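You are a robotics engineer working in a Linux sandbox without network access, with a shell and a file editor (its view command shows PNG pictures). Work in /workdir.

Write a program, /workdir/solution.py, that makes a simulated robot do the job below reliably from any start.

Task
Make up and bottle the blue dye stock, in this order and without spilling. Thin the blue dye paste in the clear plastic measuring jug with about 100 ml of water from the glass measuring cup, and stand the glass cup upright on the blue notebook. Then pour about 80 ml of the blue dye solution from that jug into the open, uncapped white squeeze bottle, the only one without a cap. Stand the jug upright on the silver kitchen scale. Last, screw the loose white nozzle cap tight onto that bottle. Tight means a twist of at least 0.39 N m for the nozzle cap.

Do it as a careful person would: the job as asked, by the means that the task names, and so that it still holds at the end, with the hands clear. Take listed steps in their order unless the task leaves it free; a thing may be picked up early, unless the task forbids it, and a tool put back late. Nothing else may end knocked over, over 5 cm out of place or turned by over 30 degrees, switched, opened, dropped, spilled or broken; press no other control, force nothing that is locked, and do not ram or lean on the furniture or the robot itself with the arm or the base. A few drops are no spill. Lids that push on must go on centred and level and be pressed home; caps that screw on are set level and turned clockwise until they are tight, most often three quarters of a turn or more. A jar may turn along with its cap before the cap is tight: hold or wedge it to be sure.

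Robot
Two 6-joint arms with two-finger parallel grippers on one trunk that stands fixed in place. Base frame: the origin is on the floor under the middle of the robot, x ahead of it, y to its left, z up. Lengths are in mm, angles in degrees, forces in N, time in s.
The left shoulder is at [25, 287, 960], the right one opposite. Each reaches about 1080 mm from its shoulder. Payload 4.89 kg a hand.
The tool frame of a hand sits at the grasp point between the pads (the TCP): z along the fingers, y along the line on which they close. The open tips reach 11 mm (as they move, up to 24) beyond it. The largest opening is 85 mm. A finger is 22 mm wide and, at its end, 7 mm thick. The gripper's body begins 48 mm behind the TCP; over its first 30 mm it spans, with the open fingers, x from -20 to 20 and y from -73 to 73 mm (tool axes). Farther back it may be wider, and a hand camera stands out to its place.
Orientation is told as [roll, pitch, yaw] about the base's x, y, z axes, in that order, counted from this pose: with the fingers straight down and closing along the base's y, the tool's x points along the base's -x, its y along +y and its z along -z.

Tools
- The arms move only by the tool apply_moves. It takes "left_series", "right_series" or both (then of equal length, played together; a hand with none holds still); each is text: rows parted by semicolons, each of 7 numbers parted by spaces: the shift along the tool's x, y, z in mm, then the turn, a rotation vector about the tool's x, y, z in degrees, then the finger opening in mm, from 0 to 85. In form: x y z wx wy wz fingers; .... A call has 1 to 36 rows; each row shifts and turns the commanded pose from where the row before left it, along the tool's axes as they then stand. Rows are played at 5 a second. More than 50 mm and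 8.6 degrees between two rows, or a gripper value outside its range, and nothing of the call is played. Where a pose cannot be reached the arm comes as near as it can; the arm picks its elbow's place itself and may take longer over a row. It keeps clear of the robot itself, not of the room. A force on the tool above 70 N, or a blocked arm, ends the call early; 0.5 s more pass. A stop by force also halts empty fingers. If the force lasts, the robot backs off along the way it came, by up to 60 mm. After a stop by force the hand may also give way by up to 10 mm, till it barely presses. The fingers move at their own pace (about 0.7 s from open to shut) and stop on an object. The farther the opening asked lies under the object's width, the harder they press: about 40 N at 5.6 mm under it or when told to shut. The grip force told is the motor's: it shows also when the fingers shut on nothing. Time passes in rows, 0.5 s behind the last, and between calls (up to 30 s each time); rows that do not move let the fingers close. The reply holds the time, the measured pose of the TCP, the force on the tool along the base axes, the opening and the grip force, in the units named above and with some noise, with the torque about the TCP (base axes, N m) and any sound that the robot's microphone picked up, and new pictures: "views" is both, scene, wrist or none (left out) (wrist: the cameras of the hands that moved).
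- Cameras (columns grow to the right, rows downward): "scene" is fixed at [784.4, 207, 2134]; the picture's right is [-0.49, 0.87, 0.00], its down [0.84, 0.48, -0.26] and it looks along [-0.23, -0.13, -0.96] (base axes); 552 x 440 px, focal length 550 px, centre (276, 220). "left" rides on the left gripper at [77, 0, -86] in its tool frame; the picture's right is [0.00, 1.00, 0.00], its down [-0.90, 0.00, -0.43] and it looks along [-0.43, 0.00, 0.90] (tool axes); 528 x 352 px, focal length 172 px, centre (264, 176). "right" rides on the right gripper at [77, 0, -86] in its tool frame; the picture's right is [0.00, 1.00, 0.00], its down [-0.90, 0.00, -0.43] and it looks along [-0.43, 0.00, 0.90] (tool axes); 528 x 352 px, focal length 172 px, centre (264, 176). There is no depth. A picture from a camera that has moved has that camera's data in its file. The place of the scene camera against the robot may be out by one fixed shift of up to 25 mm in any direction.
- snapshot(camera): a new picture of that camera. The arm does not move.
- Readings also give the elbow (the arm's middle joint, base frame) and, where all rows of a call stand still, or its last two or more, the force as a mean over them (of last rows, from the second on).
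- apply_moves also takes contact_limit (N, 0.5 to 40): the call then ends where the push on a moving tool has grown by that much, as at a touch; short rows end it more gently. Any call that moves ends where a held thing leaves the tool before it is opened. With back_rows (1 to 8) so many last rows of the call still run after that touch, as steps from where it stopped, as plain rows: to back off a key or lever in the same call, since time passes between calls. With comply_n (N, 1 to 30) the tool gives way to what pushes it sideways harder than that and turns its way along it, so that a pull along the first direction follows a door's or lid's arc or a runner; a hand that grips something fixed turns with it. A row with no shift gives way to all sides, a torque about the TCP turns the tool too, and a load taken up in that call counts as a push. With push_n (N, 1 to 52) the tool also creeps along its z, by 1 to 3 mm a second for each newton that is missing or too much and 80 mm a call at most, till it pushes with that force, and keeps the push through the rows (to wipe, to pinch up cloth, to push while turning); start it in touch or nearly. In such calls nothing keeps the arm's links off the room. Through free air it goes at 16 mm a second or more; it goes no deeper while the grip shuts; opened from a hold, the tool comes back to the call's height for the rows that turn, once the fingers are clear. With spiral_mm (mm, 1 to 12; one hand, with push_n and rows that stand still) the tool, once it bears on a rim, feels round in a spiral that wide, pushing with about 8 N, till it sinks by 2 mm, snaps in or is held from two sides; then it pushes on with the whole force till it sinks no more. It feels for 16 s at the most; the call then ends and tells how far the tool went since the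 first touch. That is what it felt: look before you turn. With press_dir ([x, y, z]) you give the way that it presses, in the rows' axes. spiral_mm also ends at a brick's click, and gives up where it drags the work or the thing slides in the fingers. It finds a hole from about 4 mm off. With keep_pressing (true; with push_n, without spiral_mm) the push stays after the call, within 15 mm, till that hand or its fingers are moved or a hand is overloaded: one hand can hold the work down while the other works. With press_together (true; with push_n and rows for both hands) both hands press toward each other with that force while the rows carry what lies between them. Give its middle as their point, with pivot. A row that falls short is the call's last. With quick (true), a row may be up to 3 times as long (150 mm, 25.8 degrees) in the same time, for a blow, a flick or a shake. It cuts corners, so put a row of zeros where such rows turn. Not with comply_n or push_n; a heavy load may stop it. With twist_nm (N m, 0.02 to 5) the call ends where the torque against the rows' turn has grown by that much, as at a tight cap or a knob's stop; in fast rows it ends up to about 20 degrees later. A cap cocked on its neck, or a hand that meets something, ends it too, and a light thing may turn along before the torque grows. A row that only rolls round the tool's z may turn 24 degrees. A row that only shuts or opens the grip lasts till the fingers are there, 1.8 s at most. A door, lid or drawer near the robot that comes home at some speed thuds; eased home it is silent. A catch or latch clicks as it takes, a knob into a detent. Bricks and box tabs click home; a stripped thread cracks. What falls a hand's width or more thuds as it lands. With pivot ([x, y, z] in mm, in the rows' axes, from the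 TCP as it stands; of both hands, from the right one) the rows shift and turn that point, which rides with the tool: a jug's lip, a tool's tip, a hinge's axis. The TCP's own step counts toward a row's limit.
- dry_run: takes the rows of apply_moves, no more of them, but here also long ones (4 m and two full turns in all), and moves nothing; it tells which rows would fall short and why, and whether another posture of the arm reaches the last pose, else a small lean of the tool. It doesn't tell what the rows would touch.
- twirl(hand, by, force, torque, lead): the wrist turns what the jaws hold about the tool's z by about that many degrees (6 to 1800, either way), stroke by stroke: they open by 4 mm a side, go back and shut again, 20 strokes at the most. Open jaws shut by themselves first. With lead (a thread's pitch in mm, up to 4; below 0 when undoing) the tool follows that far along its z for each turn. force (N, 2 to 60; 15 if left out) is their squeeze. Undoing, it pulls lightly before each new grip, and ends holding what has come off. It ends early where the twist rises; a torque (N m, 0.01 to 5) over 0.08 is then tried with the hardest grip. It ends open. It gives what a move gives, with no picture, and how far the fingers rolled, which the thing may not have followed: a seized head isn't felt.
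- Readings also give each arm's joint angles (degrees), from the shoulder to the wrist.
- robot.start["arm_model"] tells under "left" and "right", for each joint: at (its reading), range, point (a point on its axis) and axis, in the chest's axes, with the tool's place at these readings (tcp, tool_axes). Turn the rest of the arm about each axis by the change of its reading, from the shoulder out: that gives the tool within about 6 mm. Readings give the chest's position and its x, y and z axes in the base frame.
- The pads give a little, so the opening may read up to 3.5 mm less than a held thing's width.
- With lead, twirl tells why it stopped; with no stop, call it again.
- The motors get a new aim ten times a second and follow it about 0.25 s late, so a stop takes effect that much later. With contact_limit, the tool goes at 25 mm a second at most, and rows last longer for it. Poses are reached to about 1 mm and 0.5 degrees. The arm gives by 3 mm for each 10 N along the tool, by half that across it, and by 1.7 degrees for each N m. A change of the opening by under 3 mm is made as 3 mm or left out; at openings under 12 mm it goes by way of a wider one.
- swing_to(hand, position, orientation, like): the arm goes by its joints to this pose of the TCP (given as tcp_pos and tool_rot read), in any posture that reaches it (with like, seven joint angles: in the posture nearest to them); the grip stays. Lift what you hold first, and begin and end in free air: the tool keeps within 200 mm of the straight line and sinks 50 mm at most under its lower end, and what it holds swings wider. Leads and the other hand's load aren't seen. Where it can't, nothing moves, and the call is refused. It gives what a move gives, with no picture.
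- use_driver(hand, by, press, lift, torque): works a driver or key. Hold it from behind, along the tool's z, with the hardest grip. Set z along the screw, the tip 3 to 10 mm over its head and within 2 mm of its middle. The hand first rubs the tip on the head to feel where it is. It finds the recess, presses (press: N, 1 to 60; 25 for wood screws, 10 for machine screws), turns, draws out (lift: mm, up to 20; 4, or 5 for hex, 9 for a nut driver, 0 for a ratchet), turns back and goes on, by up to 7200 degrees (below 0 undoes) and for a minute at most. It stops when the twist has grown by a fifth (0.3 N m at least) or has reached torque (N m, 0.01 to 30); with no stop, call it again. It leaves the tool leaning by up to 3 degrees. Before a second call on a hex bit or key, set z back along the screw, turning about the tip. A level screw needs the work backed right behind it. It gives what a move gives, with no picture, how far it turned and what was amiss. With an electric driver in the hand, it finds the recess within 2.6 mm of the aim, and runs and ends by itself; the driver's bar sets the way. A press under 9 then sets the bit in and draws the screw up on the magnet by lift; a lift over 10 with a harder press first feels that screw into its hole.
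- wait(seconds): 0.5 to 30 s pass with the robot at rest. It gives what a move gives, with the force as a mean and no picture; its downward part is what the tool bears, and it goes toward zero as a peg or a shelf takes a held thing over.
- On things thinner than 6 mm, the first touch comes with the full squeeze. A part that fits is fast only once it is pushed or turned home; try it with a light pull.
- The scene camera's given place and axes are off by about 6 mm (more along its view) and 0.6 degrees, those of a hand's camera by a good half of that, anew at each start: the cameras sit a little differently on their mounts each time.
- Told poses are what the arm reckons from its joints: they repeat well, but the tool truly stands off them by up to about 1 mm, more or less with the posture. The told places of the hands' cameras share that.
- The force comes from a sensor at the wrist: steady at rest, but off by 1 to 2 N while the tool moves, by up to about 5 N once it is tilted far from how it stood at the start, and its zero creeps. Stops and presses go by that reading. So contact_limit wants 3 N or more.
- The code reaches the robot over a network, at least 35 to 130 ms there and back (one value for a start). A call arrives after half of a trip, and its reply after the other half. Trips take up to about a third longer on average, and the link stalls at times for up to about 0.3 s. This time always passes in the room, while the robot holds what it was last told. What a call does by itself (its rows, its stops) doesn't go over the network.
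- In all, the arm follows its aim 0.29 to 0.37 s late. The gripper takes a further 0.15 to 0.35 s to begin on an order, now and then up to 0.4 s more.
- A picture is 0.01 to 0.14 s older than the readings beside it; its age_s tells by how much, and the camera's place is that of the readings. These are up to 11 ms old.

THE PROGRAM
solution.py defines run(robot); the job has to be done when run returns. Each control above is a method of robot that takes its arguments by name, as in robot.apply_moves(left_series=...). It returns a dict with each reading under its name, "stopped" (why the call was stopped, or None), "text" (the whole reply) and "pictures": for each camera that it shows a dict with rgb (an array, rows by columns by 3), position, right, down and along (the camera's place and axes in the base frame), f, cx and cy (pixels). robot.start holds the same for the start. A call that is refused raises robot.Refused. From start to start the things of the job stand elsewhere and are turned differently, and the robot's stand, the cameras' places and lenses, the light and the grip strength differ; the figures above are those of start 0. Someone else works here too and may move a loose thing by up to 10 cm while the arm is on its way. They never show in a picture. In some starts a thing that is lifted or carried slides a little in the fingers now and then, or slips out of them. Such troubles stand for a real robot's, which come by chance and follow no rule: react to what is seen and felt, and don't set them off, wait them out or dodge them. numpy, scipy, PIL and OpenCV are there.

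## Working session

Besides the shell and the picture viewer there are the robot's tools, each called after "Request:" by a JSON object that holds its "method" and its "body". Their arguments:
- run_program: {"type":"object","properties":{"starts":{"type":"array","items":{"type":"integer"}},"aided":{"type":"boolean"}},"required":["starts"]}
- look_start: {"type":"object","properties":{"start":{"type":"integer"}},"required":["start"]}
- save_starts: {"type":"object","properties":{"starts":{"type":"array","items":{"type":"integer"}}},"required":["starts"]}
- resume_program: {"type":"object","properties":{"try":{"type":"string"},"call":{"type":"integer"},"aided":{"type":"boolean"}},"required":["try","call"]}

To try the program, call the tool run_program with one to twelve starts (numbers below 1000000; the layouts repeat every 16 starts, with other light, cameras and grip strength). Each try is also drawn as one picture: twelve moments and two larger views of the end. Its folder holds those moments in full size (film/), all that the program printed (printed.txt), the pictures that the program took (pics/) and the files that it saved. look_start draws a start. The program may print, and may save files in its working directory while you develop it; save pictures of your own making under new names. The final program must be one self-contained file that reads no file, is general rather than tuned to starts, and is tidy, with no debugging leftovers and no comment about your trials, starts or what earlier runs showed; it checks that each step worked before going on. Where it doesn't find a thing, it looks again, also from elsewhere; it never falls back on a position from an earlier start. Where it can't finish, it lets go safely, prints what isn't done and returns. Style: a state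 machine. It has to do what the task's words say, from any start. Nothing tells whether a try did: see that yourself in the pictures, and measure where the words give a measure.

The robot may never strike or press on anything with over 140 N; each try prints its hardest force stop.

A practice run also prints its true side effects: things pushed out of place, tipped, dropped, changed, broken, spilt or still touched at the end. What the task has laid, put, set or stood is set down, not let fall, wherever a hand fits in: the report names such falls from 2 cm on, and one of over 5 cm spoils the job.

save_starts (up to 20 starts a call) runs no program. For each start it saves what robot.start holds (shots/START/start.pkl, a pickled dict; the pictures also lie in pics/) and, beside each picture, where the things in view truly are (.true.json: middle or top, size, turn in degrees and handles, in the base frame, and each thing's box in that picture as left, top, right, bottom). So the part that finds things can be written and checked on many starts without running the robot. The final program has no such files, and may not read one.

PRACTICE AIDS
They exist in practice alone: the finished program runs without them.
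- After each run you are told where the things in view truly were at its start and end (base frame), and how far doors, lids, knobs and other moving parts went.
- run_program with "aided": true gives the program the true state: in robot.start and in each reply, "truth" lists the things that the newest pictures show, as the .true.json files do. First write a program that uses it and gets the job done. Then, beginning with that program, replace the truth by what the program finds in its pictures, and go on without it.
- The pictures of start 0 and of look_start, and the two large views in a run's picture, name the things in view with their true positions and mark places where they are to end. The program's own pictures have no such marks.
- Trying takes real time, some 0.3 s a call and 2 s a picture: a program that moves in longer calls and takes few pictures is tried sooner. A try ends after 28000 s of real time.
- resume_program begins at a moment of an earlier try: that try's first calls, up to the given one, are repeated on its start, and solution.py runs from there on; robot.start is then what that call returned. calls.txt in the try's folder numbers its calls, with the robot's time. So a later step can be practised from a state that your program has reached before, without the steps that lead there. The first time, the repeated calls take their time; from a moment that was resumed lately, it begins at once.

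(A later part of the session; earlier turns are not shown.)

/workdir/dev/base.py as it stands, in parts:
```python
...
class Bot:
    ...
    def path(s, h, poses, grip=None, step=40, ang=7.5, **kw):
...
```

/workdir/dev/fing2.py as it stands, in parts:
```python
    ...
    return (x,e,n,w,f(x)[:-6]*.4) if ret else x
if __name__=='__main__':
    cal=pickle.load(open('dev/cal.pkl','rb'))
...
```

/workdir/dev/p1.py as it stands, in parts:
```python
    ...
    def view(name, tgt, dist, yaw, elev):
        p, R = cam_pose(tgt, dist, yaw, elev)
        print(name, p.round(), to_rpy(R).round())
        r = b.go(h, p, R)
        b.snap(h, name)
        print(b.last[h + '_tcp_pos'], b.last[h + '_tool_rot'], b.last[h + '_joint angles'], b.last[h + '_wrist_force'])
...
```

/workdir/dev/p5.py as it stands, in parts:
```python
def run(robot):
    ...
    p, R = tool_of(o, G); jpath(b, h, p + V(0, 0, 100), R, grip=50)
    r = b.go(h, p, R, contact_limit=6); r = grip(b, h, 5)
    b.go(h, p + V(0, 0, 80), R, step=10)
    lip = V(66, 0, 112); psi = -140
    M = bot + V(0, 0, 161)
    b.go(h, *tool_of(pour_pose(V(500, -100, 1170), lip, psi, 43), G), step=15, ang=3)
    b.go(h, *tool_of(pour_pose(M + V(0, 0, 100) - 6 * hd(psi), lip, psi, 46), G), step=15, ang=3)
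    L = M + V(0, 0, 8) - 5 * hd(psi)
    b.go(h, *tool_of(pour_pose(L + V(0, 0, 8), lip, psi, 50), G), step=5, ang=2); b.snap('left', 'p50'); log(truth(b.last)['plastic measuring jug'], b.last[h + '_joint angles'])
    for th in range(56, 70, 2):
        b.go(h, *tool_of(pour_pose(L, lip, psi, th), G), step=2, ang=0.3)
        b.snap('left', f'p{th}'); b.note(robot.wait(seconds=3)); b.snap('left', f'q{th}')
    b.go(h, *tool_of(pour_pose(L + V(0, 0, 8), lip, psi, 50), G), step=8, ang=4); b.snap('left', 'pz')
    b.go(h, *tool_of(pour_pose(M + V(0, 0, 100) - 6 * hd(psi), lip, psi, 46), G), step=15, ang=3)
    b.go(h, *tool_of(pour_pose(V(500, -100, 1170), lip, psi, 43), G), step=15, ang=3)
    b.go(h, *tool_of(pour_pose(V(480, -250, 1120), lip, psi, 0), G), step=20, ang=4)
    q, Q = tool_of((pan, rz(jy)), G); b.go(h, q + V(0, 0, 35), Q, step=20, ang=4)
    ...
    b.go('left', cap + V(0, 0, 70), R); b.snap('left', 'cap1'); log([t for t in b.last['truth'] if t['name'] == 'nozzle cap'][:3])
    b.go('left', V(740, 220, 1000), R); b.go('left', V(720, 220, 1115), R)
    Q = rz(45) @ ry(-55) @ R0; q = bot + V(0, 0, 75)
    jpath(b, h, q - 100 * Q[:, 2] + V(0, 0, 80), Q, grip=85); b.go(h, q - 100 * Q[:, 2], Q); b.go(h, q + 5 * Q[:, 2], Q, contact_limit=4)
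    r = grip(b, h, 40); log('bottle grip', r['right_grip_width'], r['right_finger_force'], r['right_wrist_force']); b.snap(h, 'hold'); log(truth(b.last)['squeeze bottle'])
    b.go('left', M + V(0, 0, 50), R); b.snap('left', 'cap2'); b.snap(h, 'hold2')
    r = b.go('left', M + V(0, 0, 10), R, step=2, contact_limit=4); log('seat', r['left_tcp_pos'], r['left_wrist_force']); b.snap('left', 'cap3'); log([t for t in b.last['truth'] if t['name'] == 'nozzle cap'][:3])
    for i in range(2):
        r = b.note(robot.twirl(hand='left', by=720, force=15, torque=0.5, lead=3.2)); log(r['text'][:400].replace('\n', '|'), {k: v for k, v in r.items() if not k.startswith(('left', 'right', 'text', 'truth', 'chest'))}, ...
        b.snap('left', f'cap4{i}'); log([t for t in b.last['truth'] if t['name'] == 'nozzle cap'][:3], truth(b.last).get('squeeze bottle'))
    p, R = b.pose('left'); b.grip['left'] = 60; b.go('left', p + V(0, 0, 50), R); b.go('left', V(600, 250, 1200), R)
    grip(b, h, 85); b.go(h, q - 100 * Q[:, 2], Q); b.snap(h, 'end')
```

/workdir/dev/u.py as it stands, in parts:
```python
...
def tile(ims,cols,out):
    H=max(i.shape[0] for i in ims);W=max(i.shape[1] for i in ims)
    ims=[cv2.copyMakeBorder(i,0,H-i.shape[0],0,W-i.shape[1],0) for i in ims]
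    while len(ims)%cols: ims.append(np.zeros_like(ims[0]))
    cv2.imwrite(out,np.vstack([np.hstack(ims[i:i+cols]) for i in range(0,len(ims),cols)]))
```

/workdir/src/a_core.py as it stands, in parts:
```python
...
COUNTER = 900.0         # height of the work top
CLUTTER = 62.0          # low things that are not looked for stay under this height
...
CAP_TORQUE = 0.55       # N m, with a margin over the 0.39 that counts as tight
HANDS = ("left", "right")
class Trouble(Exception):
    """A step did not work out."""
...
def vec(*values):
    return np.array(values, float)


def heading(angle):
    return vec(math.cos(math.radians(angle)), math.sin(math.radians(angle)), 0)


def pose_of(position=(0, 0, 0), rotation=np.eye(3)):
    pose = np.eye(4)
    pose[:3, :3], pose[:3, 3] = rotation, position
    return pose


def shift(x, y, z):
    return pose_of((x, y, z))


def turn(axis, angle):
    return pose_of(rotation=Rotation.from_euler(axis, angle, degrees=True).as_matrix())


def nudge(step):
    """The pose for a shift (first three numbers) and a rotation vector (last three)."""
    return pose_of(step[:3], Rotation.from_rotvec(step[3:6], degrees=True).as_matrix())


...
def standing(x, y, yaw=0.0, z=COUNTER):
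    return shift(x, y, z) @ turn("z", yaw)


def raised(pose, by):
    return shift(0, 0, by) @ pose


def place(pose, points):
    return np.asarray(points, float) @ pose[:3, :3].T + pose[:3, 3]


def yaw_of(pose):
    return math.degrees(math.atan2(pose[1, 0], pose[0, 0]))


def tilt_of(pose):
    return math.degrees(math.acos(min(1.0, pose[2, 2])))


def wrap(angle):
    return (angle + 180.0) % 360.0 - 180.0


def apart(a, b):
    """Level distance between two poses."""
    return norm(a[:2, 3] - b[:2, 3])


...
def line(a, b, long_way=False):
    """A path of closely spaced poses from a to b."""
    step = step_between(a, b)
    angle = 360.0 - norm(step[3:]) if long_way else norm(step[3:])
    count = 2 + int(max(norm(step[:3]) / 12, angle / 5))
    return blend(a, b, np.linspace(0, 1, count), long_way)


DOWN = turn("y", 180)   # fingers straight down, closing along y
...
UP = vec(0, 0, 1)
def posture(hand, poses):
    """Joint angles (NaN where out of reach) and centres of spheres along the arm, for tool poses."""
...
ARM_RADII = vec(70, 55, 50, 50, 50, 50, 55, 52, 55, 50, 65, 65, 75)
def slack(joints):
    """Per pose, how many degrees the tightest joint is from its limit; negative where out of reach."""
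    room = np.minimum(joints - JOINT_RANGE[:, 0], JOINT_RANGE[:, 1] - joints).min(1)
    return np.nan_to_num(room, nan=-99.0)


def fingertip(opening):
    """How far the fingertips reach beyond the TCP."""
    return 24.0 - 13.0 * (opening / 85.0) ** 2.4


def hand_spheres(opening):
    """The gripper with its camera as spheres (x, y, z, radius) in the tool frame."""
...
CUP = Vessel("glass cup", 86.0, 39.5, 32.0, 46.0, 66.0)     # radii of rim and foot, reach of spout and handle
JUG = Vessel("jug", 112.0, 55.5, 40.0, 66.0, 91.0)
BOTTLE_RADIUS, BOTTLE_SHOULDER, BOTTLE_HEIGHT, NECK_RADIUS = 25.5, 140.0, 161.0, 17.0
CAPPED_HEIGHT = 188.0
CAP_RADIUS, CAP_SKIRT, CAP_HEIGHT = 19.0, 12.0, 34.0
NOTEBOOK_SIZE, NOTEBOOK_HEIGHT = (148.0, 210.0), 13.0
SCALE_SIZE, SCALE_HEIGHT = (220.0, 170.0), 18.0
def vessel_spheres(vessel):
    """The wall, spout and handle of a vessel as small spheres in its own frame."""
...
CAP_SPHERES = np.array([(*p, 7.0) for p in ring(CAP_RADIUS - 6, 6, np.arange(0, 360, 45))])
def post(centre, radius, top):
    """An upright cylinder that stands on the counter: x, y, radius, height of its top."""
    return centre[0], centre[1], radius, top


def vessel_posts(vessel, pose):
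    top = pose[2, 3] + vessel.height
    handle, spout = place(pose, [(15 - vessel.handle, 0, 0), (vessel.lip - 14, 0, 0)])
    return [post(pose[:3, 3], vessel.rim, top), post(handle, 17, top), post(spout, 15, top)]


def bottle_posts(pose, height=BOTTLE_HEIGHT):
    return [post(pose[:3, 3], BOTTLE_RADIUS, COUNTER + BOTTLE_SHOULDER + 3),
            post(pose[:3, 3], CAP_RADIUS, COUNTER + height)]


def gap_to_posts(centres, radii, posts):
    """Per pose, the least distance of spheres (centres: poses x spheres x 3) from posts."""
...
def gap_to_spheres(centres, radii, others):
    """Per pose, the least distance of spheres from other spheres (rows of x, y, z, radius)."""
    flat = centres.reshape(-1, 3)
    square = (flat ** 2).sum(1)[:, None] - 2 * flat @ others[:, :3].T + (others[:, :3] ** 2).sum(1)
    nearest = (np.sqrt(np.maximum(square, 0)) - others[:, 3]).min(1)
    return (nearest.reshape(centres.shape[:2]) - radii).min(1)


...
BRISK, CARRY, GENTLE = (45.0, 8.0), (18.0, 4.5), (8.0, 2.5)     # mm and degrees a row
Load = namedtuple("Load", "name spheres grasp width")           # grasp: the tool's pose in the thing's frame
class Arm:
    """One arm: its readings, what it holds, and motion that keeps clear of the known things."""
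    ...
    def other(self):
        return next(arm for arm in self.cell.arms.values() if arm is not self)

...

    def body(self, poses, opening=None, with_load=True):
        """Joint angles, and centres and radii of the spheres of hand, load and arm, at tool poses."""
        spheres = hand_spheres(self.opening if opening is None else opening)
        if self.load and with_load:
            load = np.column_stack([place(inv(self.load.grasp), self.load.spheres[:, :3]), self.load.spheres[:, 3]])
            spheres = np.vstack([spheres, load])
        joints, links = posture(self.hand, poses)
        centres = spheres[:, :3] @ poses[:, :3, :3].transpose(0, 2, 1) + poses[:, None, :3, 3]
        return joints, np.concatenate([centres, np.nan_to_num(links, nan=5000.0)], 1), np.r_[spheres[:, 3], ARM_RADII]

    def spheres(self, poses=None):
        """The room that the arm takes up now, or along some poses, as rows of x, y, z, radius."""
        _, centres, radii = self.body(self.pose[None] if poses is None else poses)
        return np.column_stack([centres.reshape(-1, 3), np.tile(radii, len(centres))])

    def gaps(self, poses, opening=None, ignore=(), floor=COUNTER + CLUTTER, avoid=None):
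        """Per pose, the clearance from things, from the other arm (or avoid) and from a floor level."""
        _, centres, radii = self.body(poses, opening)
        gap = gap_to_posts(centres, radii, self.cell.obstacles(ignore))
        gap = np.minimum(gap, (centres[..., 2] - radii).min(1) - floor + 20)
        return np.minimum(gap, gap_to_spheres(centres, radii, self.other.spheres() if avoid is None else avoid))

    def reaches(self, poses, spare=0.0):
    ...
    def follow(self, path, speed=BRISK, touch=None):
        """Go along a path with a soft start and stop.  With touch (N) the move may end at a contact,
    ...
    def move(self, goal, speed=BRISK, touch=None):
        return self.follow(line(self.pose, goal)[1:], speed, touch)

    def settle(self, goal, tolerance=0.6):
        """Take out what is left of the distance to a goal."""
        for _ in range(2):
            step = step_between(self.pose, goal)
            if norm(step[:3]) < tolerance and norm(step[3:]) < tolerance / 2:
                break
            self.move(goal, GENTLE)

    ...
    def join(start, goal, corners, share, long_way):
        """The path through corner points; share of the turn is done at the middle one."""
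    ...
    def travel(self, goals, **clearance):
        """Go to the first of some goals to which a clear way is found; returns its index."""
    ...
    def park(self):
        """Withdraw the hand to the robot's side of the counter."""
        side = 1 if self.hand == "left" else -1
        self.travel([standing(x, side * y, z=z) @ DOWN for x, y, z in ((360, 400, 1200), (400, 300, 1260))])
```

```bash
cd /workdir && python3 - <<'E'
import re
s=open('src/a_core.py').read()
s=s.replace('''    def body(self, poses, opening=None, with_load=True):
        """Joint angles, and centres and radii of the spheres of hand, load and arm, at tool poses."""
        spheres = hand_spheres(self.opening if opening is None else opening)
        if self.load and with_load:
            load = np.column_stack([place(inv(self.load.grasp), self.load.spheres[:, :3]), self.load.spheres[:, 3]])
            spheres = np.vstack([spheres, load])
        joints, links = posture(self.hand, poses)
        centres = spheres[:, :3] @ poses[:, :3, :3].transpose(0, 2, 1) + poses[:, None, :3, 3]
        return joints, np.concatenate([centres, np.nan_to_num(links, nan=5000.0)], 1), np.r_[spheres[:, 3], ARM_RADII]

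    def spheres(self, poses=None):
        """The room that the arm takes up now, or along some poses, as rows of x, y, z, radius."""
        _, centres, radii = self.body(self.pose[None] if poses is None else poses)
        return np.column_stack([centres.reshape(-1, 3), np.tile(radii, len(centres))])

    def gaps(self, poses, opening=None, ignore=(), floor=COUNTER + CLUTTER, avoid=None):
        """Per pose, the clearance from things, from the other arm (or avoid) and from a floor level."""
        _, centres, radii = self.body(poses, opening)
        gap = gap_to_posts(centres, radii, self.cell.obstacles(ignore))
        gap = np.minimum(gap, (centres[..., 2] - radii).min(1) - floor + 20)
        return np.minimum(gap, gap_to_spheres(centres, radii, self.other.spheres() if avoid is None else avoid))
''','''    def body(self, poses, opening=None, load=None):
        """Centres and radii of the spheres of hand, load and arm at tool poses."""
        load = load or self.load
        spheres = hand_spheres(opening or (load.width if load else self.opening))
        if load:
            spheres = np.vstack([spheres, np.c_[place(inv(load.grasp), load.spheres[:, :3]), load.spheres[:, 3]]])
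        links = np.nan_to_num(posture(self.hand, poses)[1], nan=5000.0)
        centres = spheres[:, :3] @ poses[:, :3, :3].transpose(0, 2, 1) + poses[:, None, :3, 3]
        return np.concatenate([centres, links], 1), np.r_[spheres[:, 3], ARM_RADII]

    def spheres(self, poses=None, load=None):
        """The room that the arm takes up now, or along some poses, as rows of x, y, z, radius."""
        centres, radii = self.body(self.pose[None] if poses is None else poses, load=load)
        return np.column_stack([centres.reshape(-1, 3), np.tile(radii, len(centres))])

    def gaps(self, poses, opening=None, load=None, ignore=(), floor=COUNTER + CLUTTER, avoid=None):
        """Per pose, the clearance from things, from a floor level, and from the other arm (or from
        the spheres in avoid), which gets a wider berth."""
        centres, radii = self.body(poses, opening, load)
        gap = gap_to_posts(centres, radii, self.cell.obstacles(ignore))
        gap = np.minimum(gap, (centres[..., 2] - radii).min(1) - floor + 20)
        avoid = self.other.spheres() if avoid is None else avoid
        return np.minimum(gap, gap_to_spheres(centres, radii, avoid) - 10) if len(avoid) else gap

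    def strain(self, poses, **clearance):
        """Per pose, a cost for being near the joints' limits or near things; infinite if impossible."""
        room = slack(posture(self.hand, poses)[0])
        gap = np.full(len(poses), -1.0)
        if (room > 1).any():
            gap[room > 1] = self.gaps(poses[room > 1], **clearance)
        cost = 2 * np.maximum(0, 18 - room) + np.maximum(0, 35 - gap) + 6 * np.maximum(0, 12 - gap)
        return np.where(gap > 2, cost, np.inf)

    def effort(self, poses):
        """Per pose, a cost for the joints' way there."""
        return np.nan_to_num(np.abs(posture(self.hand, poses)[0] - self.joints)).sum(1) / 20
''')
open('src/a_core.py','w').write(s)
E
cat > src/b_vision.py <<'E'


# ---------------------------------------------------------------- pictures

CAMERA = vec(77, 0, -86)    # in the tool frame


class Picture:
    """A picture with its camera: the pose's axes are right, down and along the view."""

    def __init__(self, shot, pose=None):
        told = pose_of(shot["position"], np.column_stack([shot["right"], shot["down"], shot["along"]]))
        self.pose = told if pose is None else pose
        self.focal, self.centre = shot["f"], vec(shot["cx"], shot["cy"]) - 0.5
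        self.rgb = np.float32(shot["rgb"])

    @property
    def eye(self):
        return self.pose[:3, 3]

    def project(self, points):
        local = (points - self.eye) @ self.pose[:3, :3]
        return self.centre + self.focal * local[..., :2] / np.maximum(local[..., 2:], 1.0)

    def on_level(self, pixels, z):
        """The points at a height that these pixels show."""
        flat = (np.asarray(pixels, float) - self.centre) / self.focal
        rays = flat @ self.pose[:3, :2].T + self.pose[:3, 2]
        return self.eye + rays * (z - self.eye[2]) / np.minimum(rays[..., 2:], -1e-3)


def sample(image, pixels, outside=0.0):
    """The values of an image at pixel positions, interpolated."""
    return ndimage.map_coordinates(image, [pixels[..., 1], pixels[..., 0]], order=1, cval=outside)
E
cat > src/c_task.py <<'E'


# ---------------------------------------------------------------- the work cell

POSTS = {
    "cup": lambda pose: vessel_posts(CUP, pose),
    "jug": lambda pose: vessel_posts(JUG, pose),
    "bottle": bottle_posts,
    "cap": lambda pose: [post(pose[:3, 3], CAP_RADIUS, pose[2, 3] + CAP_HEIGHT)],
    "notebook": lambda pose: [],
    "scale": lambda pose: [],
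}
TOPS = {"cup": CUP.height, "jug": JUG.height, "bottle": BOTTLE_HEIGHT, "cap": CAP_HEIGHT, "notebook": 0, "scale": 0}
NOTHING = np.zeros((0, 4))


def viewpoints(target, sights, distances, leans=(0, 20), rolls=range(0, 360, 30)):
    """Tool poses from which the hand's camera has a target in the free part of its picture, along
    sights (heading and dip).  The later a choice stands in its list, the higher its cost."""
    poses, costs = [], []
    for (i, sight), (j, distance), (k, lean) in itertools.product(*map(enumerate, (sights, distances, leans))):
        aim = shift(*target) @ turn("z", sight[0]) @ turn("y", 90 + sight[1]) @ shift(0, 0, -distance)
        mount = turn("y", lean) @ shift(*-CAMERA)
        poses += [aim @ turn("z", roll) @ mount for roll in rolls]
        costs += [25.0 * j + 8.0 * k] * len(rolls)
    return np.array(poses), np.array(costs)


def cheapest(choices, costs):
    """The possible choices, the cheapest first."""
    return [choices[i] for i in np.argsort(costs) if np.isfinite(costs[i])]


class Cell:
    """The robot, and what it knows of the things around it."""

    def __init__(self, robot):
        self.robot, self.readings = robot, dict(robot.start)
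        self.arms = {hand: Arm(self, hand) for hand in HANDS}
        self.mounts = {hand: inv(self.arms[hand].pose) @ Picture(robot.start["pictures"][hand]).pose for hand in HANDS}
        self.things = {}    # the poses of the things of the job that are not in a hand
        self.others = []    # posts for all other things

    def call(self, method, **arguments):
        try:
            reply = getattr(self.robot, method)(**arguments)
        except self.robot.Refused as refusal:
            raise Trouble(f"{method} was refused: {refusal}") from None
        self.readings.update(reply)
        return reply

    def wait(self, seconds):
        self.call("wait", seconds=seconds)

    def obstacles(self, ignore=()):
        return self.others + [p for name, pose in self.things.items() if name not in ignore for p in POSTS[name](pose)]

    def picture(self, arm=None):
        """A new picture from a hand's camera, or from the scene camera."""
        camera = arm.hand if arm else "scene"
        shot = self.call("snapshot", camera=camera)["pictures"][camera]
        return Picture(shot, arm.pose @ self.mounts[camera] if arm else None)

    def nearest_arms(self, name):
        """Both arms, the one whose shoulder is nearer to a thing first."""
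        left, right = self.arms.values()
        return (left, right) if self.things[name][1, 3] > 0 else (right, left)

    def spot(self, name, picture, reach):
        """Look for a thing in a picture, near where it is believed to be; returns how far off that
        belief was, or None where the thing is not seen."""
        pose = FINDERS[name](picture, self.things[name], reach)
        if pose is None:
            return None
        moved, self.things[name] = apart(pose, self.things[name]), pose
        return moved

    def hover(self, arm, name, distances):
        """Bring the hand's camera straight above a thing."""
        poses, costs = viewpoints(place(self.things[name], (0, 0, TOPS[name])), [(0, 90)], distances)
        high = COUNTER + CAPPED_HEIGHT - 60
        arm.travel(cheapest(poses, costs + arm.strain(poses, floor=high) + arm.effort(poses))[:6])

    def inspect(self, arm, name):
        """Find out exactly where a thing stands, from close above it."""
        close, far = (130, 165, 200, 240, 290), (280, 240, 200)
        for _ in range(4):
            self.hover(arm, name, close)
            moved = self.spot(name, self.picture(arm), 130)
            if moved is None:
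                self.hover(arm, name, far)
                if self.spot(name, self.picture(arm), 200) is None:
                    break
            elif moved < 20:
                return self.things[name]
        raise Trouble(f"the {name} is not where it was seen")


# ---------------------------------------------------------------- pouring

def pouring(vessel, mouth, angle, tilt, back, edge):
    """The pose of a vessel that pours along a heading.  Its lip is so far back from the middle of the
    mouth that it pours into, and as low as the near edge of that mouth allows."""
    lean = math.radians(tilt) + math.atan2(vessel.lip - vessel.foot, vessel.height)
    lip = mouth - back * heading(angle) + UP * (edge - back) / math.tan(min(lean, math.pi / 2))
    return shift(*lip) @ turn("z", angle) @ turn("y", tilt) @ shift(-vessel.lip, 0, -vessel.height)


def into_jug(jug, angle, tilt):
    return pouring(CUP, place(jug, (0, 0, JUG.height + 14)), angle, tilt, 25, JUG.rim + 4)


def into_bottle(bottle, angle, tilt):
    return pouring(JUG, place(bottle, (0, 0, BOTTLE_HEIGHT + 6)), angle, tilt, 7, NECK_RADIUS)


# ---------------------------------------------------------------- the job

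CUP_LOADS = [Load("cup", vessel_spheres(CUP), standing(0, 0, side + skew, 68) @ DOWN, 78.5)
             for skew in (0, 12, -12, 24, -24, 36, -36, 48, -48) for side in (0, 180)]
JUG_LOAD = Load("jug", vessel_spheres(JUG), standing(-79, 0, 180, 100) @ DOWN, 22.8)
CUP_TILTS, JUG_TILTS = (22, 42, 62, 82), (48, 58, 68, 78)


class Job:
    """The state machine.  Each state does one step, checks it, and returns the next state."""

    def __init__(self, robot):
        self.cell = Cell(robot)
        self.things = self.cell.things
        self.done = set()

    def run(self):
        state, failures = self.survey, Counter()
        while state:
            try:
                state = state()
            except Trouble as trouble:
                print(f"{state.__name__}: {trouble}")
                return

    # -- handling

    def take(self, arm, load, rise, opening, squeeze):
        """Come down on a thing with open fingers, grip it and lift it a little."""
        name, low = load.name, dict(ignore=(load.name,), floor=COUNTER - 25)
        if abs(arm.opening - opening) > 3:
            arm.grip(opening)
        for _ in range(3):
            arm.travel([raised(self.things[name] @ load.grasp, rise)], floor=COUNTER + 30)
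            moved = self.cell.spot(name, self.cell.picture(arm), 25)
            if moved is None:
                raise Trouble(f"the {name} is not under the hand")
            if moved < 6:
                break
        goal = self.things[name] @ load.grasp
        if arm.gaps(line(arm.pose, goal), **low).min() < 1:
            raise Trouble(f"no room for the fingers at the {name}")
        above = raised(goal, rise)
        arm.settle(above)
        if arm.move(goal, GENTLE, touch=4):
            arm.move(above, CARRY)
            raise Trouble(f"the fingers met something on the way down to the {name}")
        arm.grip(squeeze)
        if abs(arm.opening - load.width) > 4:
            arm.grip(opening)
            arm.move(above, CARRY)
            raise Trouble(f"the fingers did not close on the {name}")
        arm.load = load._replace(width=arm.opening)
        del self.things[name]
        arm.move(raised(goal, 20), GENTLE)

    def put(self, arm, centre, opening):
        """Stand the held vessel on a spot, turned as it suits the arm, and withdraw the hand."""
        load, low = arm.load, dict(floor=COUNTER)
        spots = np.array([shift(*centre) @ turn("z", yaw) @ load.grasp for yaw in range(0, 360, 15)])
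        costs = arm.strain(spots, **low) + arm.strain(raised(spots, 70), opening=opening) + arm.effort(spots)
        goals = cheapest(spots, costs)[:6]
        goal = goals[arm.travel([raised(goal, 45) for goal in goals])]
        return goal

    def set_down(self, arm, goal, opening, rise):
        name = arm.load.name
        if not (arm.move(raised(goal, 14), (4, 2), touch=4) or arm.move(raised(goal, -8), (2, 1), touch=4)):
            raise Trouble(f"the {name} does not come to stand")
        self.things[name], arm.load = arm.held_pose, None
        arm.grip(opening)
        arm.move(raised(arm.pose, rise), CARRY)

    def pour_costs(self, arm, load, poses_at, tilts):
        """For each heading, the cost of pouring that way."""
        angles = np.arange(-180, 180, 10)
        poses = np.array([poses_at(angle, tilt) @ load.grasp for angle in angles for tilt in tilts])
        target = "jug" if load.name == "cup" else "bottle"
        costs = arm.strain(poses, load=load, ignore=(load.name, target), avoid=NOTHING)
        touching = gap_to_posts(*arm.body(poses, load=load), POSTS[target](self.things[target])) < 0
        costs = np.where(touching, np.inf, costs).reshape(len(angles), -1).max(1)
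        rolls = np.nan_to_num(posture(arm.hand, poses)[0][:, 5]).reshape(len(angles), -1)
        return angles, np.where(np.ptp(rolls, axis=1) < 150, costs, np.inf)

    def watch(self, arm, target, name, angle, dips, distances, swept):
        """Bring an arm's camera to where it sees a target from the side of a pour."""
        sights = [(angle + side * off, dip) for off in (90, 70, 110, 50, 130) for side in (1, -1) for dip in dips]
        poses, costs = viewpoints(target, sights, distances, rolls=range(0, 360, 45))
        eyes = poses[:, :3, :3] @ CAMERA + poses[:, :3, 3]
        lines = target + np.linspace(0.2, 1, 14)[:, None] * (eyes - target)[:, None]
        costs += np.repeat([abs(abs(wrap(a - angle)) - 90) / 2 + 10 * dips.index(dip) for a, dip in sights],
                           len(poses) // len(sights))
        costs[gap_to_posts(lines, 25.0, self.cell.obstacles((name, "cap"))) < 0] += 60
        costs += arm.strain(poses, avoid=swept) + arm.effort(poses)
        arm.travel(cheapest(poses, costs)[:8])

    # -- states

    def survey(self):
        self.cell.survey()
        return self.plan_water

    def plan_water(self):
        cell = self.cell
        arm = self.worker = cell.nearest_arms("cup")[0]
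        cell.inspect(arm.other, "jug")
        arm.other.park()
        cup = cell.inspect(arm, "cup")
        options, costs = [], []
        for index, load in enumerate(CUP_LOADS):
            way = np.array([raised(cup @ load.grasp, rise) for rise in (0, 25, 50, 80)])
            cost = 6 * (index // 2) + arm.strain(way, opening=85, ignore=("cup",), floor=COUNTER, avoid=NOTHING).max()
            if np.isfinite(cost):
                angles, pours = self.pour_costs(arm, load, lambda *a: into_jug(self.things["jug"], *a), CUP_TILTS)
                options += [(load, angle) for angle in angles]
                costs += list(cost + pours)
        if not cheapest(options, costs):
            raise Trouble("no way to take the cup and pour from it")
        self.load, self.angle = cheapest(options, costs)[0]
        poses = np.array([into_jug(self.things["jug"], self.angle, tilt) @ self.load.grasp for tilt in CUP_TILTS])
        self.watch(arm.other, place(self.things["jug"], (0, 0, 45)), "jug", self.angle, (40, 28, 52), (220, 270, 320),
                   arm.spheres(poses, self.load))
        return self.take_cup

    def take_cup(self):
        self.take(self.worker, self.load, 45, 85, 60)
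        return self.pour_water

    def pour_water(self):
        arm, cell = self.worker, self.cell
        cell.picture(arm)
        cell.spot("jug", cell.picture(arm.other), 130)

        def at(tilt):
            return into_jug(self.things["jug"], self.angle, tilt) @ arm.load.grasp

        arm.travel([raised(at(tilt), 15) for tilt in (10, 18, 24)])
        tilt = 22
        arm.move(at(tilt), GENTLE)
        cell.picture(arm)
        cell.spot("jug", cell.picture(arm.other), 130)
        while tilt < 64:
            arm.follow(np.array([at(t) for t in np.linspace(tilt, tilt + 7, 4)[1:]]), (4, 0.8))
            tilt += 7
            cell.wait(1.5)
            cell.picture(arm.other)
        cell.picture(arm)
        arm.follow(np.array([at(t) for t in np.linspace(tilt, 22, 10)[1:]]), (10, 3.5))
        cell.picture(arm.other)
        return self.stand_cup

    def stand_cup(self):
        arm = self.worker
        goal = self.put(arm, place(self.things["notebook"], (0, 0, NOTEBOOK_HEIGHT)), 85)
        if self.cell.spot("notebook", self.cell.picture(arm), 130) > 20:
            return self.stand_cup
        self.set_down(arm, goal, 85, 70)
        self.cell.picture(arm)
        return self.plan_dye

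    def plan_dye(self):
        cell = self.cell
        arm = self.worker = cell.nearest_arms("jug")[0]
        arm.park()
        cell.inspect(arm.other, "bottle")
        angles, costs = self.pour_costs(arm, JUG_LOAD, lambda *a: into_bottle(self.things["bottle"], *a), JUG_TILTS)
        if not cheapest(angles, costs):
            raise Trouble("no way to pour into the bottle")
        self.angle = cheapest(angles, costs)[0]
        poses = np.array([into_bottle(self.things["bottle"], self.angle, tilt) @ JUG_LOAD.grasp for tilt in JUG_TILTS])
        self.watch(arm.other, place(self.things["bottle"], (0, 0, 95)), "bottle", self.angle, (15, 25, 35),
                   (230, 280, 330), arm.spheres(poses, JUG_LOAD))
        return self.take_jug

    def take_jug(self):
        self.cell.inspect(self.worker, "jug")
        self.take(self.worker, JUG_LOAD, 45, 50, 5)
        return self.pour_dye

    def pour_dye(self):
        arm, cell = self.worker, self.cell
        cell.picture(arm)

        def at(tilt):
            return into_bottle(self.things["bottle"], self.angle, tilt) @ arm.load.grasp

        cell.spot("bottle", cell.picture(arm.other), 130)
        arm.travel([raised(at(tilt), 25) for tilt in (30, 38, 44)])
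        tilt = 46
        cell.spot("bottle", cell.picture(arm.other), 130)
        arm.move(at(tilt), GENTLE)
        cell.picture(arm)
        cell.picture(arm.other)
        while tilt < 68:
            arm.follow(np.array([at(t) for t in np.linspace(tilt, tilt + 2, 3)[1:]]), (2, 0.3))
            tilt += 2
            cell.picture(arm.other)
        cell.wait(2)
        cell.picture(arm.other)
        cell.picture(arm)
        arm.follow(np.array([at(t) for t in np.linspace(tilt, 46, 6)[1:]]), (8, 3.5))
        cell.picture(arm.other)
        arm.move(raised(arm.pose, 20), CARRY)
        return self.stand_jug

    def stand_jug(self):
        arm = self.worker
        goal = self.put(arm, place(self.things["scale"], (0, 0, SCALE_HEIGHT)), 50)
        if self.cell.spot("scale", self.cell.picture(arm), 130) > 20:
            return self.stand_jug
        self.set_down(arm, goal, 50, 70)
        self.cell.picture(arm)
        arm.grip(85)
        arm.park()
        self.cell.picture()
        return self.take_cap

    def take_cap(self):
        cell = self.cell
        arm = self.worker = cell.nearest_arms("cap")[0]
        cap = cell.inspect(arm, "cap")
        grasps, costs = [], []
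        for yaw, lean in itertools.product(range(0, 360, 15), (0, 8, -8, 15, -15, 22, -22)):
            height = fingertip(38) * math.cos(math.radians(lean)) + 11 * math.sin(math.radians(abs(lean))) + 1.5
            grasp = standing(0, 0, yaw, 6) @ turn("y", lean) @ shift(0, 0, height - 6) @ DOWN
            way = np.array([raised(cap @ grasp, rise) for rise in (0, 30, 60)])
            grasps.append(grasp)
            costs.append(3 * abs(lean) + arm.strain(way, opening=58, ignore=("cap",), floor=COUNTER - 25).max()
                         + arm.effort(way[:1])[0])
        if not cheapest(grasps, costs):
            raise Trouble("no way to take the cap")
        self.take(arm, Load("cap", CAP_SPHERES, cheapest(grasps, costs)[0], 37.7), 45, 58, 30)
        cell.picture(arm)
        return self.hold_bottle

    def hold_bottle(self):
        cell, arm = self.cell, self.worker.other
        bottle = cell.inspect(self.worker, "bottle")
        grips, costs = [], []
        for yaw, dip, height in itertools.product(range(-180, 180, 10), (35, 25, 45), (85, 70, 100)):
            grip = shift(*place(bottle, (0, 0, height))) @ turn("z", yaw) @ turn("y", 90 + dip)
            way = np.array([grip @ shift(0, 0, -back) for back in (0, 40, 80)])
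            grips.append(grip)
            costs.append(abs(dip - 35) / 2 + abs(height - 85) / 3 + arm.effort(way[:1])[0]
                         + arm.strain(way, ignore=("bottle",), floor=COUNTER + 20, avoid=NOTHING).max())
        grips = cheapest(grips, costs)[:6]
        grip = grips[arm.travel([grip @ shift(0, 0, -80) for grip in grips], floor=COUNTER + 20)]
        cell.spot("bottle", cell.picture(arm), 25)
        if arm.move(grip, GENTLE, touch=4):
            raise Trouble("the fingers met something on the way to the bottle")
        arm.grip(42)
        cell.picture(arm)
        return self.seat_cap

    def seat_cap(self):
        cell, arm = self.cell, self.worker
        cell.spot("bottle", cell.picture(arm), 25)
        mouth = place(self.things["bottle"], (0, 0, BOTTLE_HEIGHT))
        seats = np.array([shift(*mouth) @ turn("z", yaw) @ arm.load.grasp for yaw in range(0, 360, 15)])
        seats = cheapest(seats, arm.strain(raised(seats, 5), ignore=("bottle",)) + arm.effort(seats))[:6]
        seat = seats[arm.travel([raised(seat, 25) for seat in seats])]
        cell.picture(arm)
        arm.settle(raised(seat, 8))
        if not arm.move(raised(seat, -8), (1, 1), touch=4):
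            raise Trouble("the cap does not meet the neck")
        cell.picture(arm)
        arm.load = None
        return self.tighten_cap

    def tighten_cap(self):
        arm = self.worker
        for _ in range(3):
            if self.cell.call("twirl", hand=arm.hand, by=720, force=15, torque=CAP_TORQUE, lead=3.2)["stopped"]:
                break
        return self.clear_hands

    def clear_hands(self):
        arm = self.worker
        arm.grip(85)
        self.cell.picture(arm)
        arm.move(raised(arm.pose, 50), CARRY)
        arm.park()
        arm.other.grip(85)
        arm.other.move(arm.other.pose @ shift(0, 0, -80), CARRY)
        self.cell.picture(arm.other)
        arm.other.park()


def run(robot):
    Job(robot).run()
E
cat > dev/aided.py <<'E'


# ---- dev overlay: truth in place of vision
def _spot(self, name, picture, reach):
    pose = TRUTH.pose(name)
    if name in ('bottle', 'cap'): pose = standing(*pose[:2, 3], z=pose[2, 3])
    moved, self.things[name] = apart(pose, self.things[name]), pose
    log('  spot', name, moved)
    return moved
def _survey(self):
    jug = np.array(TRUTH.seen['jug']['centre'][:2]) - (565, -61)
    TRUTH.seen.setdefault('cap', dict(centre=[790 + jug[0], 130 + jug[1], 917], yaw=0, tilt=0, foot_top_z=[900, 934]))
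    for name in POSTS:
        self.things[name] = TRUTH.pose(name)
    for p in ((902, -31), (917, 86), (907, 269), (964, 171), (978, 62)):
        self.others += bottle_posts(standing(*(jug + p)), CAPPED_HEIGHT)
    for p in ((802, 300), (826, 377), (851, 479), (829, 525)):
        self.others.append(post(jug + p, 21, COUNTER + 58))
Cell.spot, Cell.survey = _spot, _survey
E
cat > dev/logger.py <<'E'


# ---- dev overlay: logging
import pickle, sys, time, traceback
_LOG = open('log.txt', 'w')
def log(*a):
    print(*[np.round(x, 1) if isinstance(x, (np.ndarray, float)) else x for x in a], file=_LOG, flush=True)
class _Truth:
    NAMES = {'glass measuring cup': 'cup', 'plastic measuring jug': 'jug', 'notebook': 'notebook', 'kitchen scale pan': 'scale'}
    def __init__(s): s.seen = {}; s.fresh = set()
    def update(s, things, clock):
        s.fresh = set()
        for t in things:
            n = s.NAMES.get(t['name'])
            if t['name'] in ('squeeze bottle', 'nozzle cap'):
                n = 'bottle' if t['name'] == 'squeeze bottle' else 'cap'
                if 'jug' not in s.seen: continue
                if not hasattr(s, 'off'): s.off = np.array(s.seen['jug']['centre'][:2]) - (565, -61)
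                if min(norm(t['centre'][:2] - s.off - p) for p in ((902, -31), (917, 86), (907, 269), (964, 171), (978, 62))) < 12 or t['centre'][0] - s.off[0] > 930: continue
            if n and n not in s.fresh:
                s.seen[n] = t; s.fresh.add(n)
    def pose(s, n):
        t = s.seen[n]
        if n == 'scale': return standing(*t['top'][:2], t['yaw'] + 90)
        d = {'cup': 13.5, 'jug': 17.5}.get(n, 0) * heading(t['yaw'])
        return standing(t['centre'][0] + d[0], t['centre'][1] + d[1], t['yaw'], t['foot_top_z'][0])
TRUTH = _Truth()
_call, _picture, _init, _plan = Cell.call, Cell.picture, Cell.__init__, Arm.plan
_N = Counter()
def _state():
    f = sys._getframe(); names = []
    while f.f_code.co_name != 'run': names.append(f.f_code.co_name); f = f.f_back
    return [n for n in names if not n.startswith('_') and n not in ('picture', 'call')][::-1]
def _init2(self, robot):
    if 'left_tcp_pos' not in robot.start or 'pictures' not in robot.start or len(robot.start['pictures']) < 3: log('odd start', list(robot.start))
    _init(self, robot); TRUTH.update(robot.start.get('truth', []), 0)
def _call2(self, method, **kw):
    r = _call(self, method, **kw); _N['call'] += 1
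    if 'truth' in r and r.get('pictures'): TRUTH.update(r['truth'], 0)
    st = _state()
    if st[0] != _N['state']: _N['state'] = st[0]; log('==', st[0], 'call', _N['call'], 't', self.readings['clock'], 'cpu', time.process_time())
    sound = [l for l in r['text'].split('\n') if 'sound' in l.lower()]
    if r['stopped'] or sound: log('  call', _N['call'], '/'.join(st), (r['stopped'] or '')[:110], sound, *[self.arms[h].pose[:3, 3] for h in HANDS])
    if method == 'twirl': log('  twirl', r.get('fingers rolled'), r.get('strokes'), *[self.arms[h].pose[:3, 3] for h in HANDS])
    if 'grip' in st: log('  grip', *[(self.readings[h + '_grip_width'], self.readings[h + '_finger_force']) for h in HANDS])
    return r
def _picture2(self, arm=None):
    p = _picture(self, arm); _N['pic'] += 1; cam = arm.hand if arm else 'scene'
    shot = dict(self.readings['pictures'][cam]); name = f"{_N['pic']:03d}_{cam}_{'-'.join(_state())}"
    rec = dict(shot=shot, pose=p.pose, cam=cam, truth={k: dict(v) for k, v in TRUTH.seen.items()}, fresh=set(TRUTH.fresh), all=self.readings.get('truth'),
               things=dict(self.things), tools={h: a.pose for h, a in self.arms.items()}, openings={h: a.opening for h, a in self.arms.items()},
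               loads={h: a.load and (a.load.name, a.load.grasp) for h, a in self.arms.items()}, clock=self.readings['clock'], call=_N['call'])
    pickle.dump(rec, open(name + '.pkl', 'wb'))
    for a in self.arms.values():
        if a.load and a.load.name in TRUTH.fresh:
            t = TRUTH.seen[a.load.name]; h = a.held_pose
            c = place(h, {'cup': (-13.5, 0, 43), 'jug': (-17.5, 0, 56), 'cap': (0, 0, 17)}[a.load.name])
            log('  held', name[:8], a.load.name, 'err', (t['centre'] - c) @ h[:3, :3], 'tilt', tilt_of(h), t['tilt'], 'yaw', wrap(t['yaw'] - yaw_of(h)), 'w', a.opening)
    return p
def _plan2(self, goal, *a, **kw):
    t = time.process_time(); r = _plan(self, goal, *a, **kw); t = time.process_time() - t
    if r is None or t > 2: log('  plan', self.hand, goal[:3, 3], 'none' if r is None else len(r), 'cpu', t)
    return r
Cell.call, Cell.picture, Cell.__init__, Arm.plan = _call2, _picture2, _init2, _plan2
_run = run
def run(robot):
    try: _run(robot)
    except Exception: log(traceback.format_exc()); print('CRASH')
    log('end cpu', time.process_time(), 'calls', _N['call'], 'pics', _N['pic'])
E
cat > build.sh <<'E'
#!/bin/sh
# usage: build.sh [overlay...]
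cd /workdir; f="src/a_core.py src/b_vision.py src/c_task.py"
for o in "$@"; do f="$f dev/$o.py"; done
cat $f > solution.py; python3 -m py_compile solution.py && wc -l solution.py; rm -rf __pycache__
E
chmod +x build.sh; ./build.sh logger aided
```

```text
985 solution.py
```

```bash
cd /workdir && cat > dev/fake.py <<'E'
"""kinematic stand-in for the robot: tests planning only. usage: fake.py starts [seed for moved things]"""
import sys, os, pickle, json, copy, io, contextlib, time
import numpy as np
src=''.join(open('/workdir/'+f).read() for f in ('src/a_core.py','src/b_vision.py','src/c_task.py'))
exec(compile(src,'sol','exec'))
open('/tmp/sol_fake.py','w').write(src)
NAMES={'glass measuring cup':'cup','plastic measuring jug':'jug','notebook':'notebook','kitchen scale pan':'scale','squeeze bottle':'bottle'}
def layout(s):
    T={}
    for t in json.load(open(f'/workdir/shots/{s}/pics/000_scene.true.json'))['things']:
        n=NAMES[t['name']]
        if n=='scale': T[n]=standing(*t['top'][:2],0)
        else: T[n]=standing(*(np.array(t['centre'][:2])+{'cup':13.5,'jug':17.5}.get(n,0)*heading(t['yaw'])[:2]),t['yaw'])
        if n=='jug': off=np.array(t['centre'][:2])-(565,-61)
    T['cap']=standing(*(off+(790,130))); O=[]
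    for p in ((902,-31),(917,86),(907,269),(964,171),(978,62)): O+=bottle_posts(standing(*(off+p)),CAPPED_HEIGHT)
    for p in ((802,300),(826,377),(851,479),(829,525)): O.append(post(off+p,21,COUNTER+58))
    return T,O,off
def disturb(T,O,off,rng):
    R={'cup':50,'jug':58,'bottle':28,'cap':21,'notebook':105,'scale':110}
    n=rng.choice(['cup','jug','bottle','cap'])
    for _ in range(500):
        p=shift(*(rng.uniform(40,100)*heading(rng.uniform(0,360))))@T[n]@turn('z',rng.uniform(-30,30))
        if p[0,3]<off[0]+505+40: continue
        if all(apart(p,T[k])>R[n]+R[k] for k in T if k!=n) and all(norm(p[:2,3]-o[:2])>R[n]+o[2]+3 for o in O):
            T[n]=p; return n
class Fake:
    class Refused(Exception): pass
    def __init__(s,start):
        s.start=pickle.load(open(f'/workdir/shots/{start}/start.pkl','rb')); s.r={k:v for k,v in s.start.items() if k!='pictures'}; s.rows=0; s.mingap=(99,None)
    def put(s,h,T):
        s.r[h+'_tcp_pos']=T[:3,3]; s.r[h+'_tool_rot']=Rotation.from_matrix((T@inv(DOWN))[:3,:3]).as_euler('xyz',degrees=True)
        s.r[h+'_joint angles']=np.insert(posture(h,T[None])[0][0],2,0)
    def apply_moves(s,contact_limit=None,**kw):
        h='left' if 'left_series' in kw else 'right'; a=s.cell.arms[h]; T=a.pose; stopped=None
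        rows=np.array([r.split() for r in kw[h+'_series'].split(';')],float); assert len(rows)<=36
        for r in rows:
            T=T@nudge(r); s.rows+=1
            if slack(posture(h,T[None])[0])[0]<-3: print('   UNREACHABLE',h,T[:3,3].round(),posture(h,T[None])[0].round())
            if contact_limit and a.load:
                z=(T@inv(a.load.grasp))[2,3]
                if z<{'cup':913,'jug':918,'cap':1061}[a.load.name]: stopped='touch'; break
        s.put(h,T); o=rows[-1,6]
        s.r[h+'_grip_width']={60:78.5,5:22.8,30:37.7,42:49.7}.get(o,o)
        return dict(s.r,stopped=stopped)
    def snapshot(s,camera): return dict(pictures=s.start['pictures'],stopped=None)
    def wait(s,seconds): return dict(s.r,stopped=None)
    def twirl(s,**kw): return dict(s.r,stopped='the twist at the wrist rose to the torque asked for')
def attempt(start,seed=None,verbose=False):
    T,O,off=layout(start); moved=disturb(T,O,off,np.random.default_rng(seed*16+start)) if seed is not None else None
    def survey(self): self.things.update(T); self.others+=O
    Cell.survey=survey; Cell.spot=lambda self,name,picture,reach: 0.0
    r=Fake(start); job=Job(r); r.cell=job.cell; t=time.process_time()
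    if os.path.exists('/workdir/dev/fake_hooks.py'): exec(open('/workdir/dev/fake_hooks.py').read(),globals(),dict(job=job,r=r))
    out=io.StringIO()
    with contextlib.redirect_stdout(out): job.run()
    print(start,seed,moved,moved and T[moved][:2,3].round(),'rows',r.rows,'cpu',round(time.process_time()-t,1),out.getvalue().strip()[:600],flush=True)
if __name__=='__main__':
    for seed in (eval(sys.argv[2]) if len(sys.argv)>2 else [None]):
        for s in eval(sys.argv[1]): attempt(s,seed)
E
OMP_NUM_THREADS=1 timeout 550 python3 dev/fake.py 'range(16)'
```

```text
0 None None None rows 814 cpu 12.7 Traceback (most recent call last):
  File "/workdir/dev/fake.py", line 60, in <module>
    for s in eval(sys.argv[1]): attempt(s,seed)
                                ~~~~~~~^^^^^^^^
  File "/workdir/dev/fake.py", line 50, in attempt
    T,O,off=layout(start); moved=disturb(T,O,off,np.random.default_rng(seed*16+start)) if seed is not None else None
            ~~~~~~^^^^^^^
  File "/workdir/dev/fake.py", line 11, in layout
    n=NAMES[t['name']]
      ~~~~~^^^^^^^^^^^
KeyError: 'blue-handled spoon'
```

```bash
cd /workdir && python3 - <<'E'
import json
for s in range(16):
    print(s,[(t['name'][:14],t.get('centre',t.get('top'))[:2],t.get('yaw')) for t in json.load(open(f'/workdir/shots/{s}/pics/000_scene.true.json'))['things']])
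E
```

```text
0 [('glass measurin', [675.0, 285.0], -177.0), ('plastic measur', [565.0, -61.0], -149.0), ('notebook', [606.0, 467.0], 51.0), ('squeeze bottle', [718.0, 93.0], -86.0), ('kitchen scale ', [648.0, -360.0], -90.0)]
1 [('glass measurin', [695.0, 223.0], 52.0), ('plastic measur', [565.0, -111.0], -149.0), ('notebook', [624.0, 473.0], 87.0), ('squeeze bottle', [707.0, 78.0], -23.0), ('kitchen scale ', [648.0, -410.0], -90.0), ('blue-handled s', [562.0, 105.0], 73.0)]
2 [('glass measurin', [661.0, 261.0], 89.0), ('plastic measur', [565.0, -111.0], -149.0), ('notebook', [630.0, 430.0], -90.0), ('squeeze bottle', [740.0, 165.0], -88.0), ('kitchen scale ', [648.0, -410.0], -90.0), ('ringed tablesp', [598.0, -56.0], 166.0)]
3 [('glass measurin', [781.0, 150.0], 99.0), ('plastic measur', [665.0, -161.0], -149.0), ('notebook', [696.0, 361.0], 1.0), ('squeeze bottle', [668.0, 205.0], -137.0), ('kitchen scale ', [748.0, -460.0], -90.0)]
4 [('glass measurin', [698.0, 277.0], 104.0), ('plastic measur', [615.0, -111.0], -149.0), ('notebook', [680.0, 430.0], -90.0), ('squeeze bottle', [749.0, 115.0], -25.0), ('kitchen scale ', [698.0, -410.0], -90.0)]
5 [('glass measurin', [646.0, 287.0], 27.0), ('plastic measur', [565.0, -111.0], -149.0), ('notebook', [643.0, 477.0], -88.0), ('squeeze bottle', [727.0, 131.0], 72.0), ('kitchen scale ', [648.0, -410.0], -90.0), ('blue-handled s', [562.0, 105.0], 73.0)]
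6 [('glass measurin', [781.0, 231.0], -11.0), ('plastic measur', [665.0, -61.0], -149.0), ('notebook', [726.0, 422.0], 60.0), ('squeeze bottle', [790.0, 142.0], 85.0), ('kitchen scale ', [748.0, -360.0], -90.0)]
7 [('glass measurin', [741.0, 159.0], -112.0), ('plastic measur', [615.0, -161.0], -149.0), ('notebook', [680.0, 380.0], -90.0), ('squeeze bottle', [721.0, 25.0], 7.0), ('kitchen scale ', [698.0, -460.0], -90.0), ('ringed tablesp', [648.0, -106.0], 166.0), ('blue-handled s', [612.0, 55.0], 73.0)]
8 [('glass measurin', [746.0, 281.0], 159.0), ('plastic measur', [615.0, -111.0], -149.0), ('notebook', [633.0, 467.0], -175.0), ('squeeze bottle', [755.0, 26.0], -165.0), ('kitchen scale ', [698.0, -410.0], -90.0), ('blue-handled s', [612.0, 105.0], 73.0)]
9 [('glass measurin', [744.0, 262.0], -50.0), ('plastic measur', [615.0, -111.0], -149.0), ('notebook', [621.0, 465.0], 173.0), ('squeeze bottle', [742.0, 96.0], -158.0), ('kitchen scale ', [698.0, -410.0], -90.0)]
10 [('glass measurin', [654.0, 324.0], -18.0), ('plastic measur', [565.0, -61.0], -149.0), ('notebook', [588.0, 584.0], -177.0), ('squeeze bottle', [720.0, 86.0], -109.0), ('kitchen scale ', [648.0, -360.0], -90.0), ('blue-handled s', [562.0, 155.0], 73.0)]
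11 [('glass measurin', [735.0, 181.0], -71.0), ('plastic measur', [615.0, -111.0], -149.0), ('notebook', [637.0, 492.0], 179.0), ('squeeze bottle', [762.0, 67.0], -15.0), ('kitchen scale ', [698.0, -410.0], -90.0)]
12 [('glass measurin', [680.0, 304.0], 172.0), ('plastic measur', [565.0, -61.0], -149.0), ('notebook', [630.0, 480.0], -90.0), ('squeeze bottle', [799.0, 54.0], 24.0), ('kitchen scale ', [648.0, -360.0], -90.0), ('blue-handled s', [562.0, 155.0], 73.0), ('ringed tablesp', [598.0, -6.0], 166.0)]
13 [('glass measurin', [746.0, 287.0], -2.0), ('plastic measur', [615.0, -111.0], -149.0), ('notebook', [703.0, 460.0], -168.0), ('squeeze bottle', [769.0, 96.0], -114.0), ('kitchen scale ', [698.0, -410.0], -90.0)]
14 [('glass measurin', [650.0, 283.0], 22.0), ('plastic measur', [565.0, -111.0], -149.0), ('notebook', [606.0, 464.0], -68.0), ('squeeze bottle', [728.0, 50.0], 77.0), ('kitchen scale ', [648.0, -410.0], -90.0), ('ringed tablesp', [598.0, -56.0], 166.0)]
15 [('glass measurin', [726.0, 159.0], 96.0), ('plastic measur', [615.0, -111.0], -149.0), ('notebook', [680.0, 430.0], -90.0), ('squeeze bottle', [759.0, 16.0], -13.0), ('kitchen scale ', [698.0, -410.0], -90.0), ('blue-handled s', [612.0, 105.0], 73.0)]
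```

```bash
cd /workdir && sed -i "s/        n=NAMES\[t\['name'\]\]/        n=NAMES.get(t['name'])\n        if not n: continue/" dev/fake.py && (OMP_NUM_THREADS=1 timeout 550 python3 dev/fake.py 'range(1,16,2)' > /tmp/f1.txt 2>&1 & OMP_NUM_THREADS=1 timeout 550 python3 dev/fake.py 'range(0,16,2)' > /tmp/f0.txt 2>&1; wait; cat /tmp/f0.txt /tmp/f1.txt)
```

```text
0 None None None rows 814 cpu 10.2 
2 None None None rows 364 cpu 5.6 pour_dye: no clear way for the right arm
4 None None None rows 381 cpu 10.8 pour_dye: no clear way for the right arm
6 None None None rows 314 cpu 7.1 plan_dye: no way to pour into the bottle
8 None None None rows 728 cpu 9.3 hold_bottle: no clear way for the right arm
10 None None None rows 811 cpu 17.3 
12 None None None rows 388 cpu 18.8 pour_dye: no clear way for the right arm
14 None None None rows 687 cpu 10.9 hold_bottle: no clear way for the right arm
1 None None None rows 817 cpu 13.0 
3 None None None rows 401 cpu 10.1 pour_dye: no clear way for the right arm
5 None None None rows 369 cpu 9.8 pour_dye: no clear way for the right arm
7 None None None rows 852 cpu 9.4 
9 None None None rows 840 cpu 17.3 
11 None None None rows 864 cpu 21.2 
13 None None None rows 383 cpu 13.4 pour_dye: no clear way for the right arm
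15 None None None rows 878 cpu 13.9 
```

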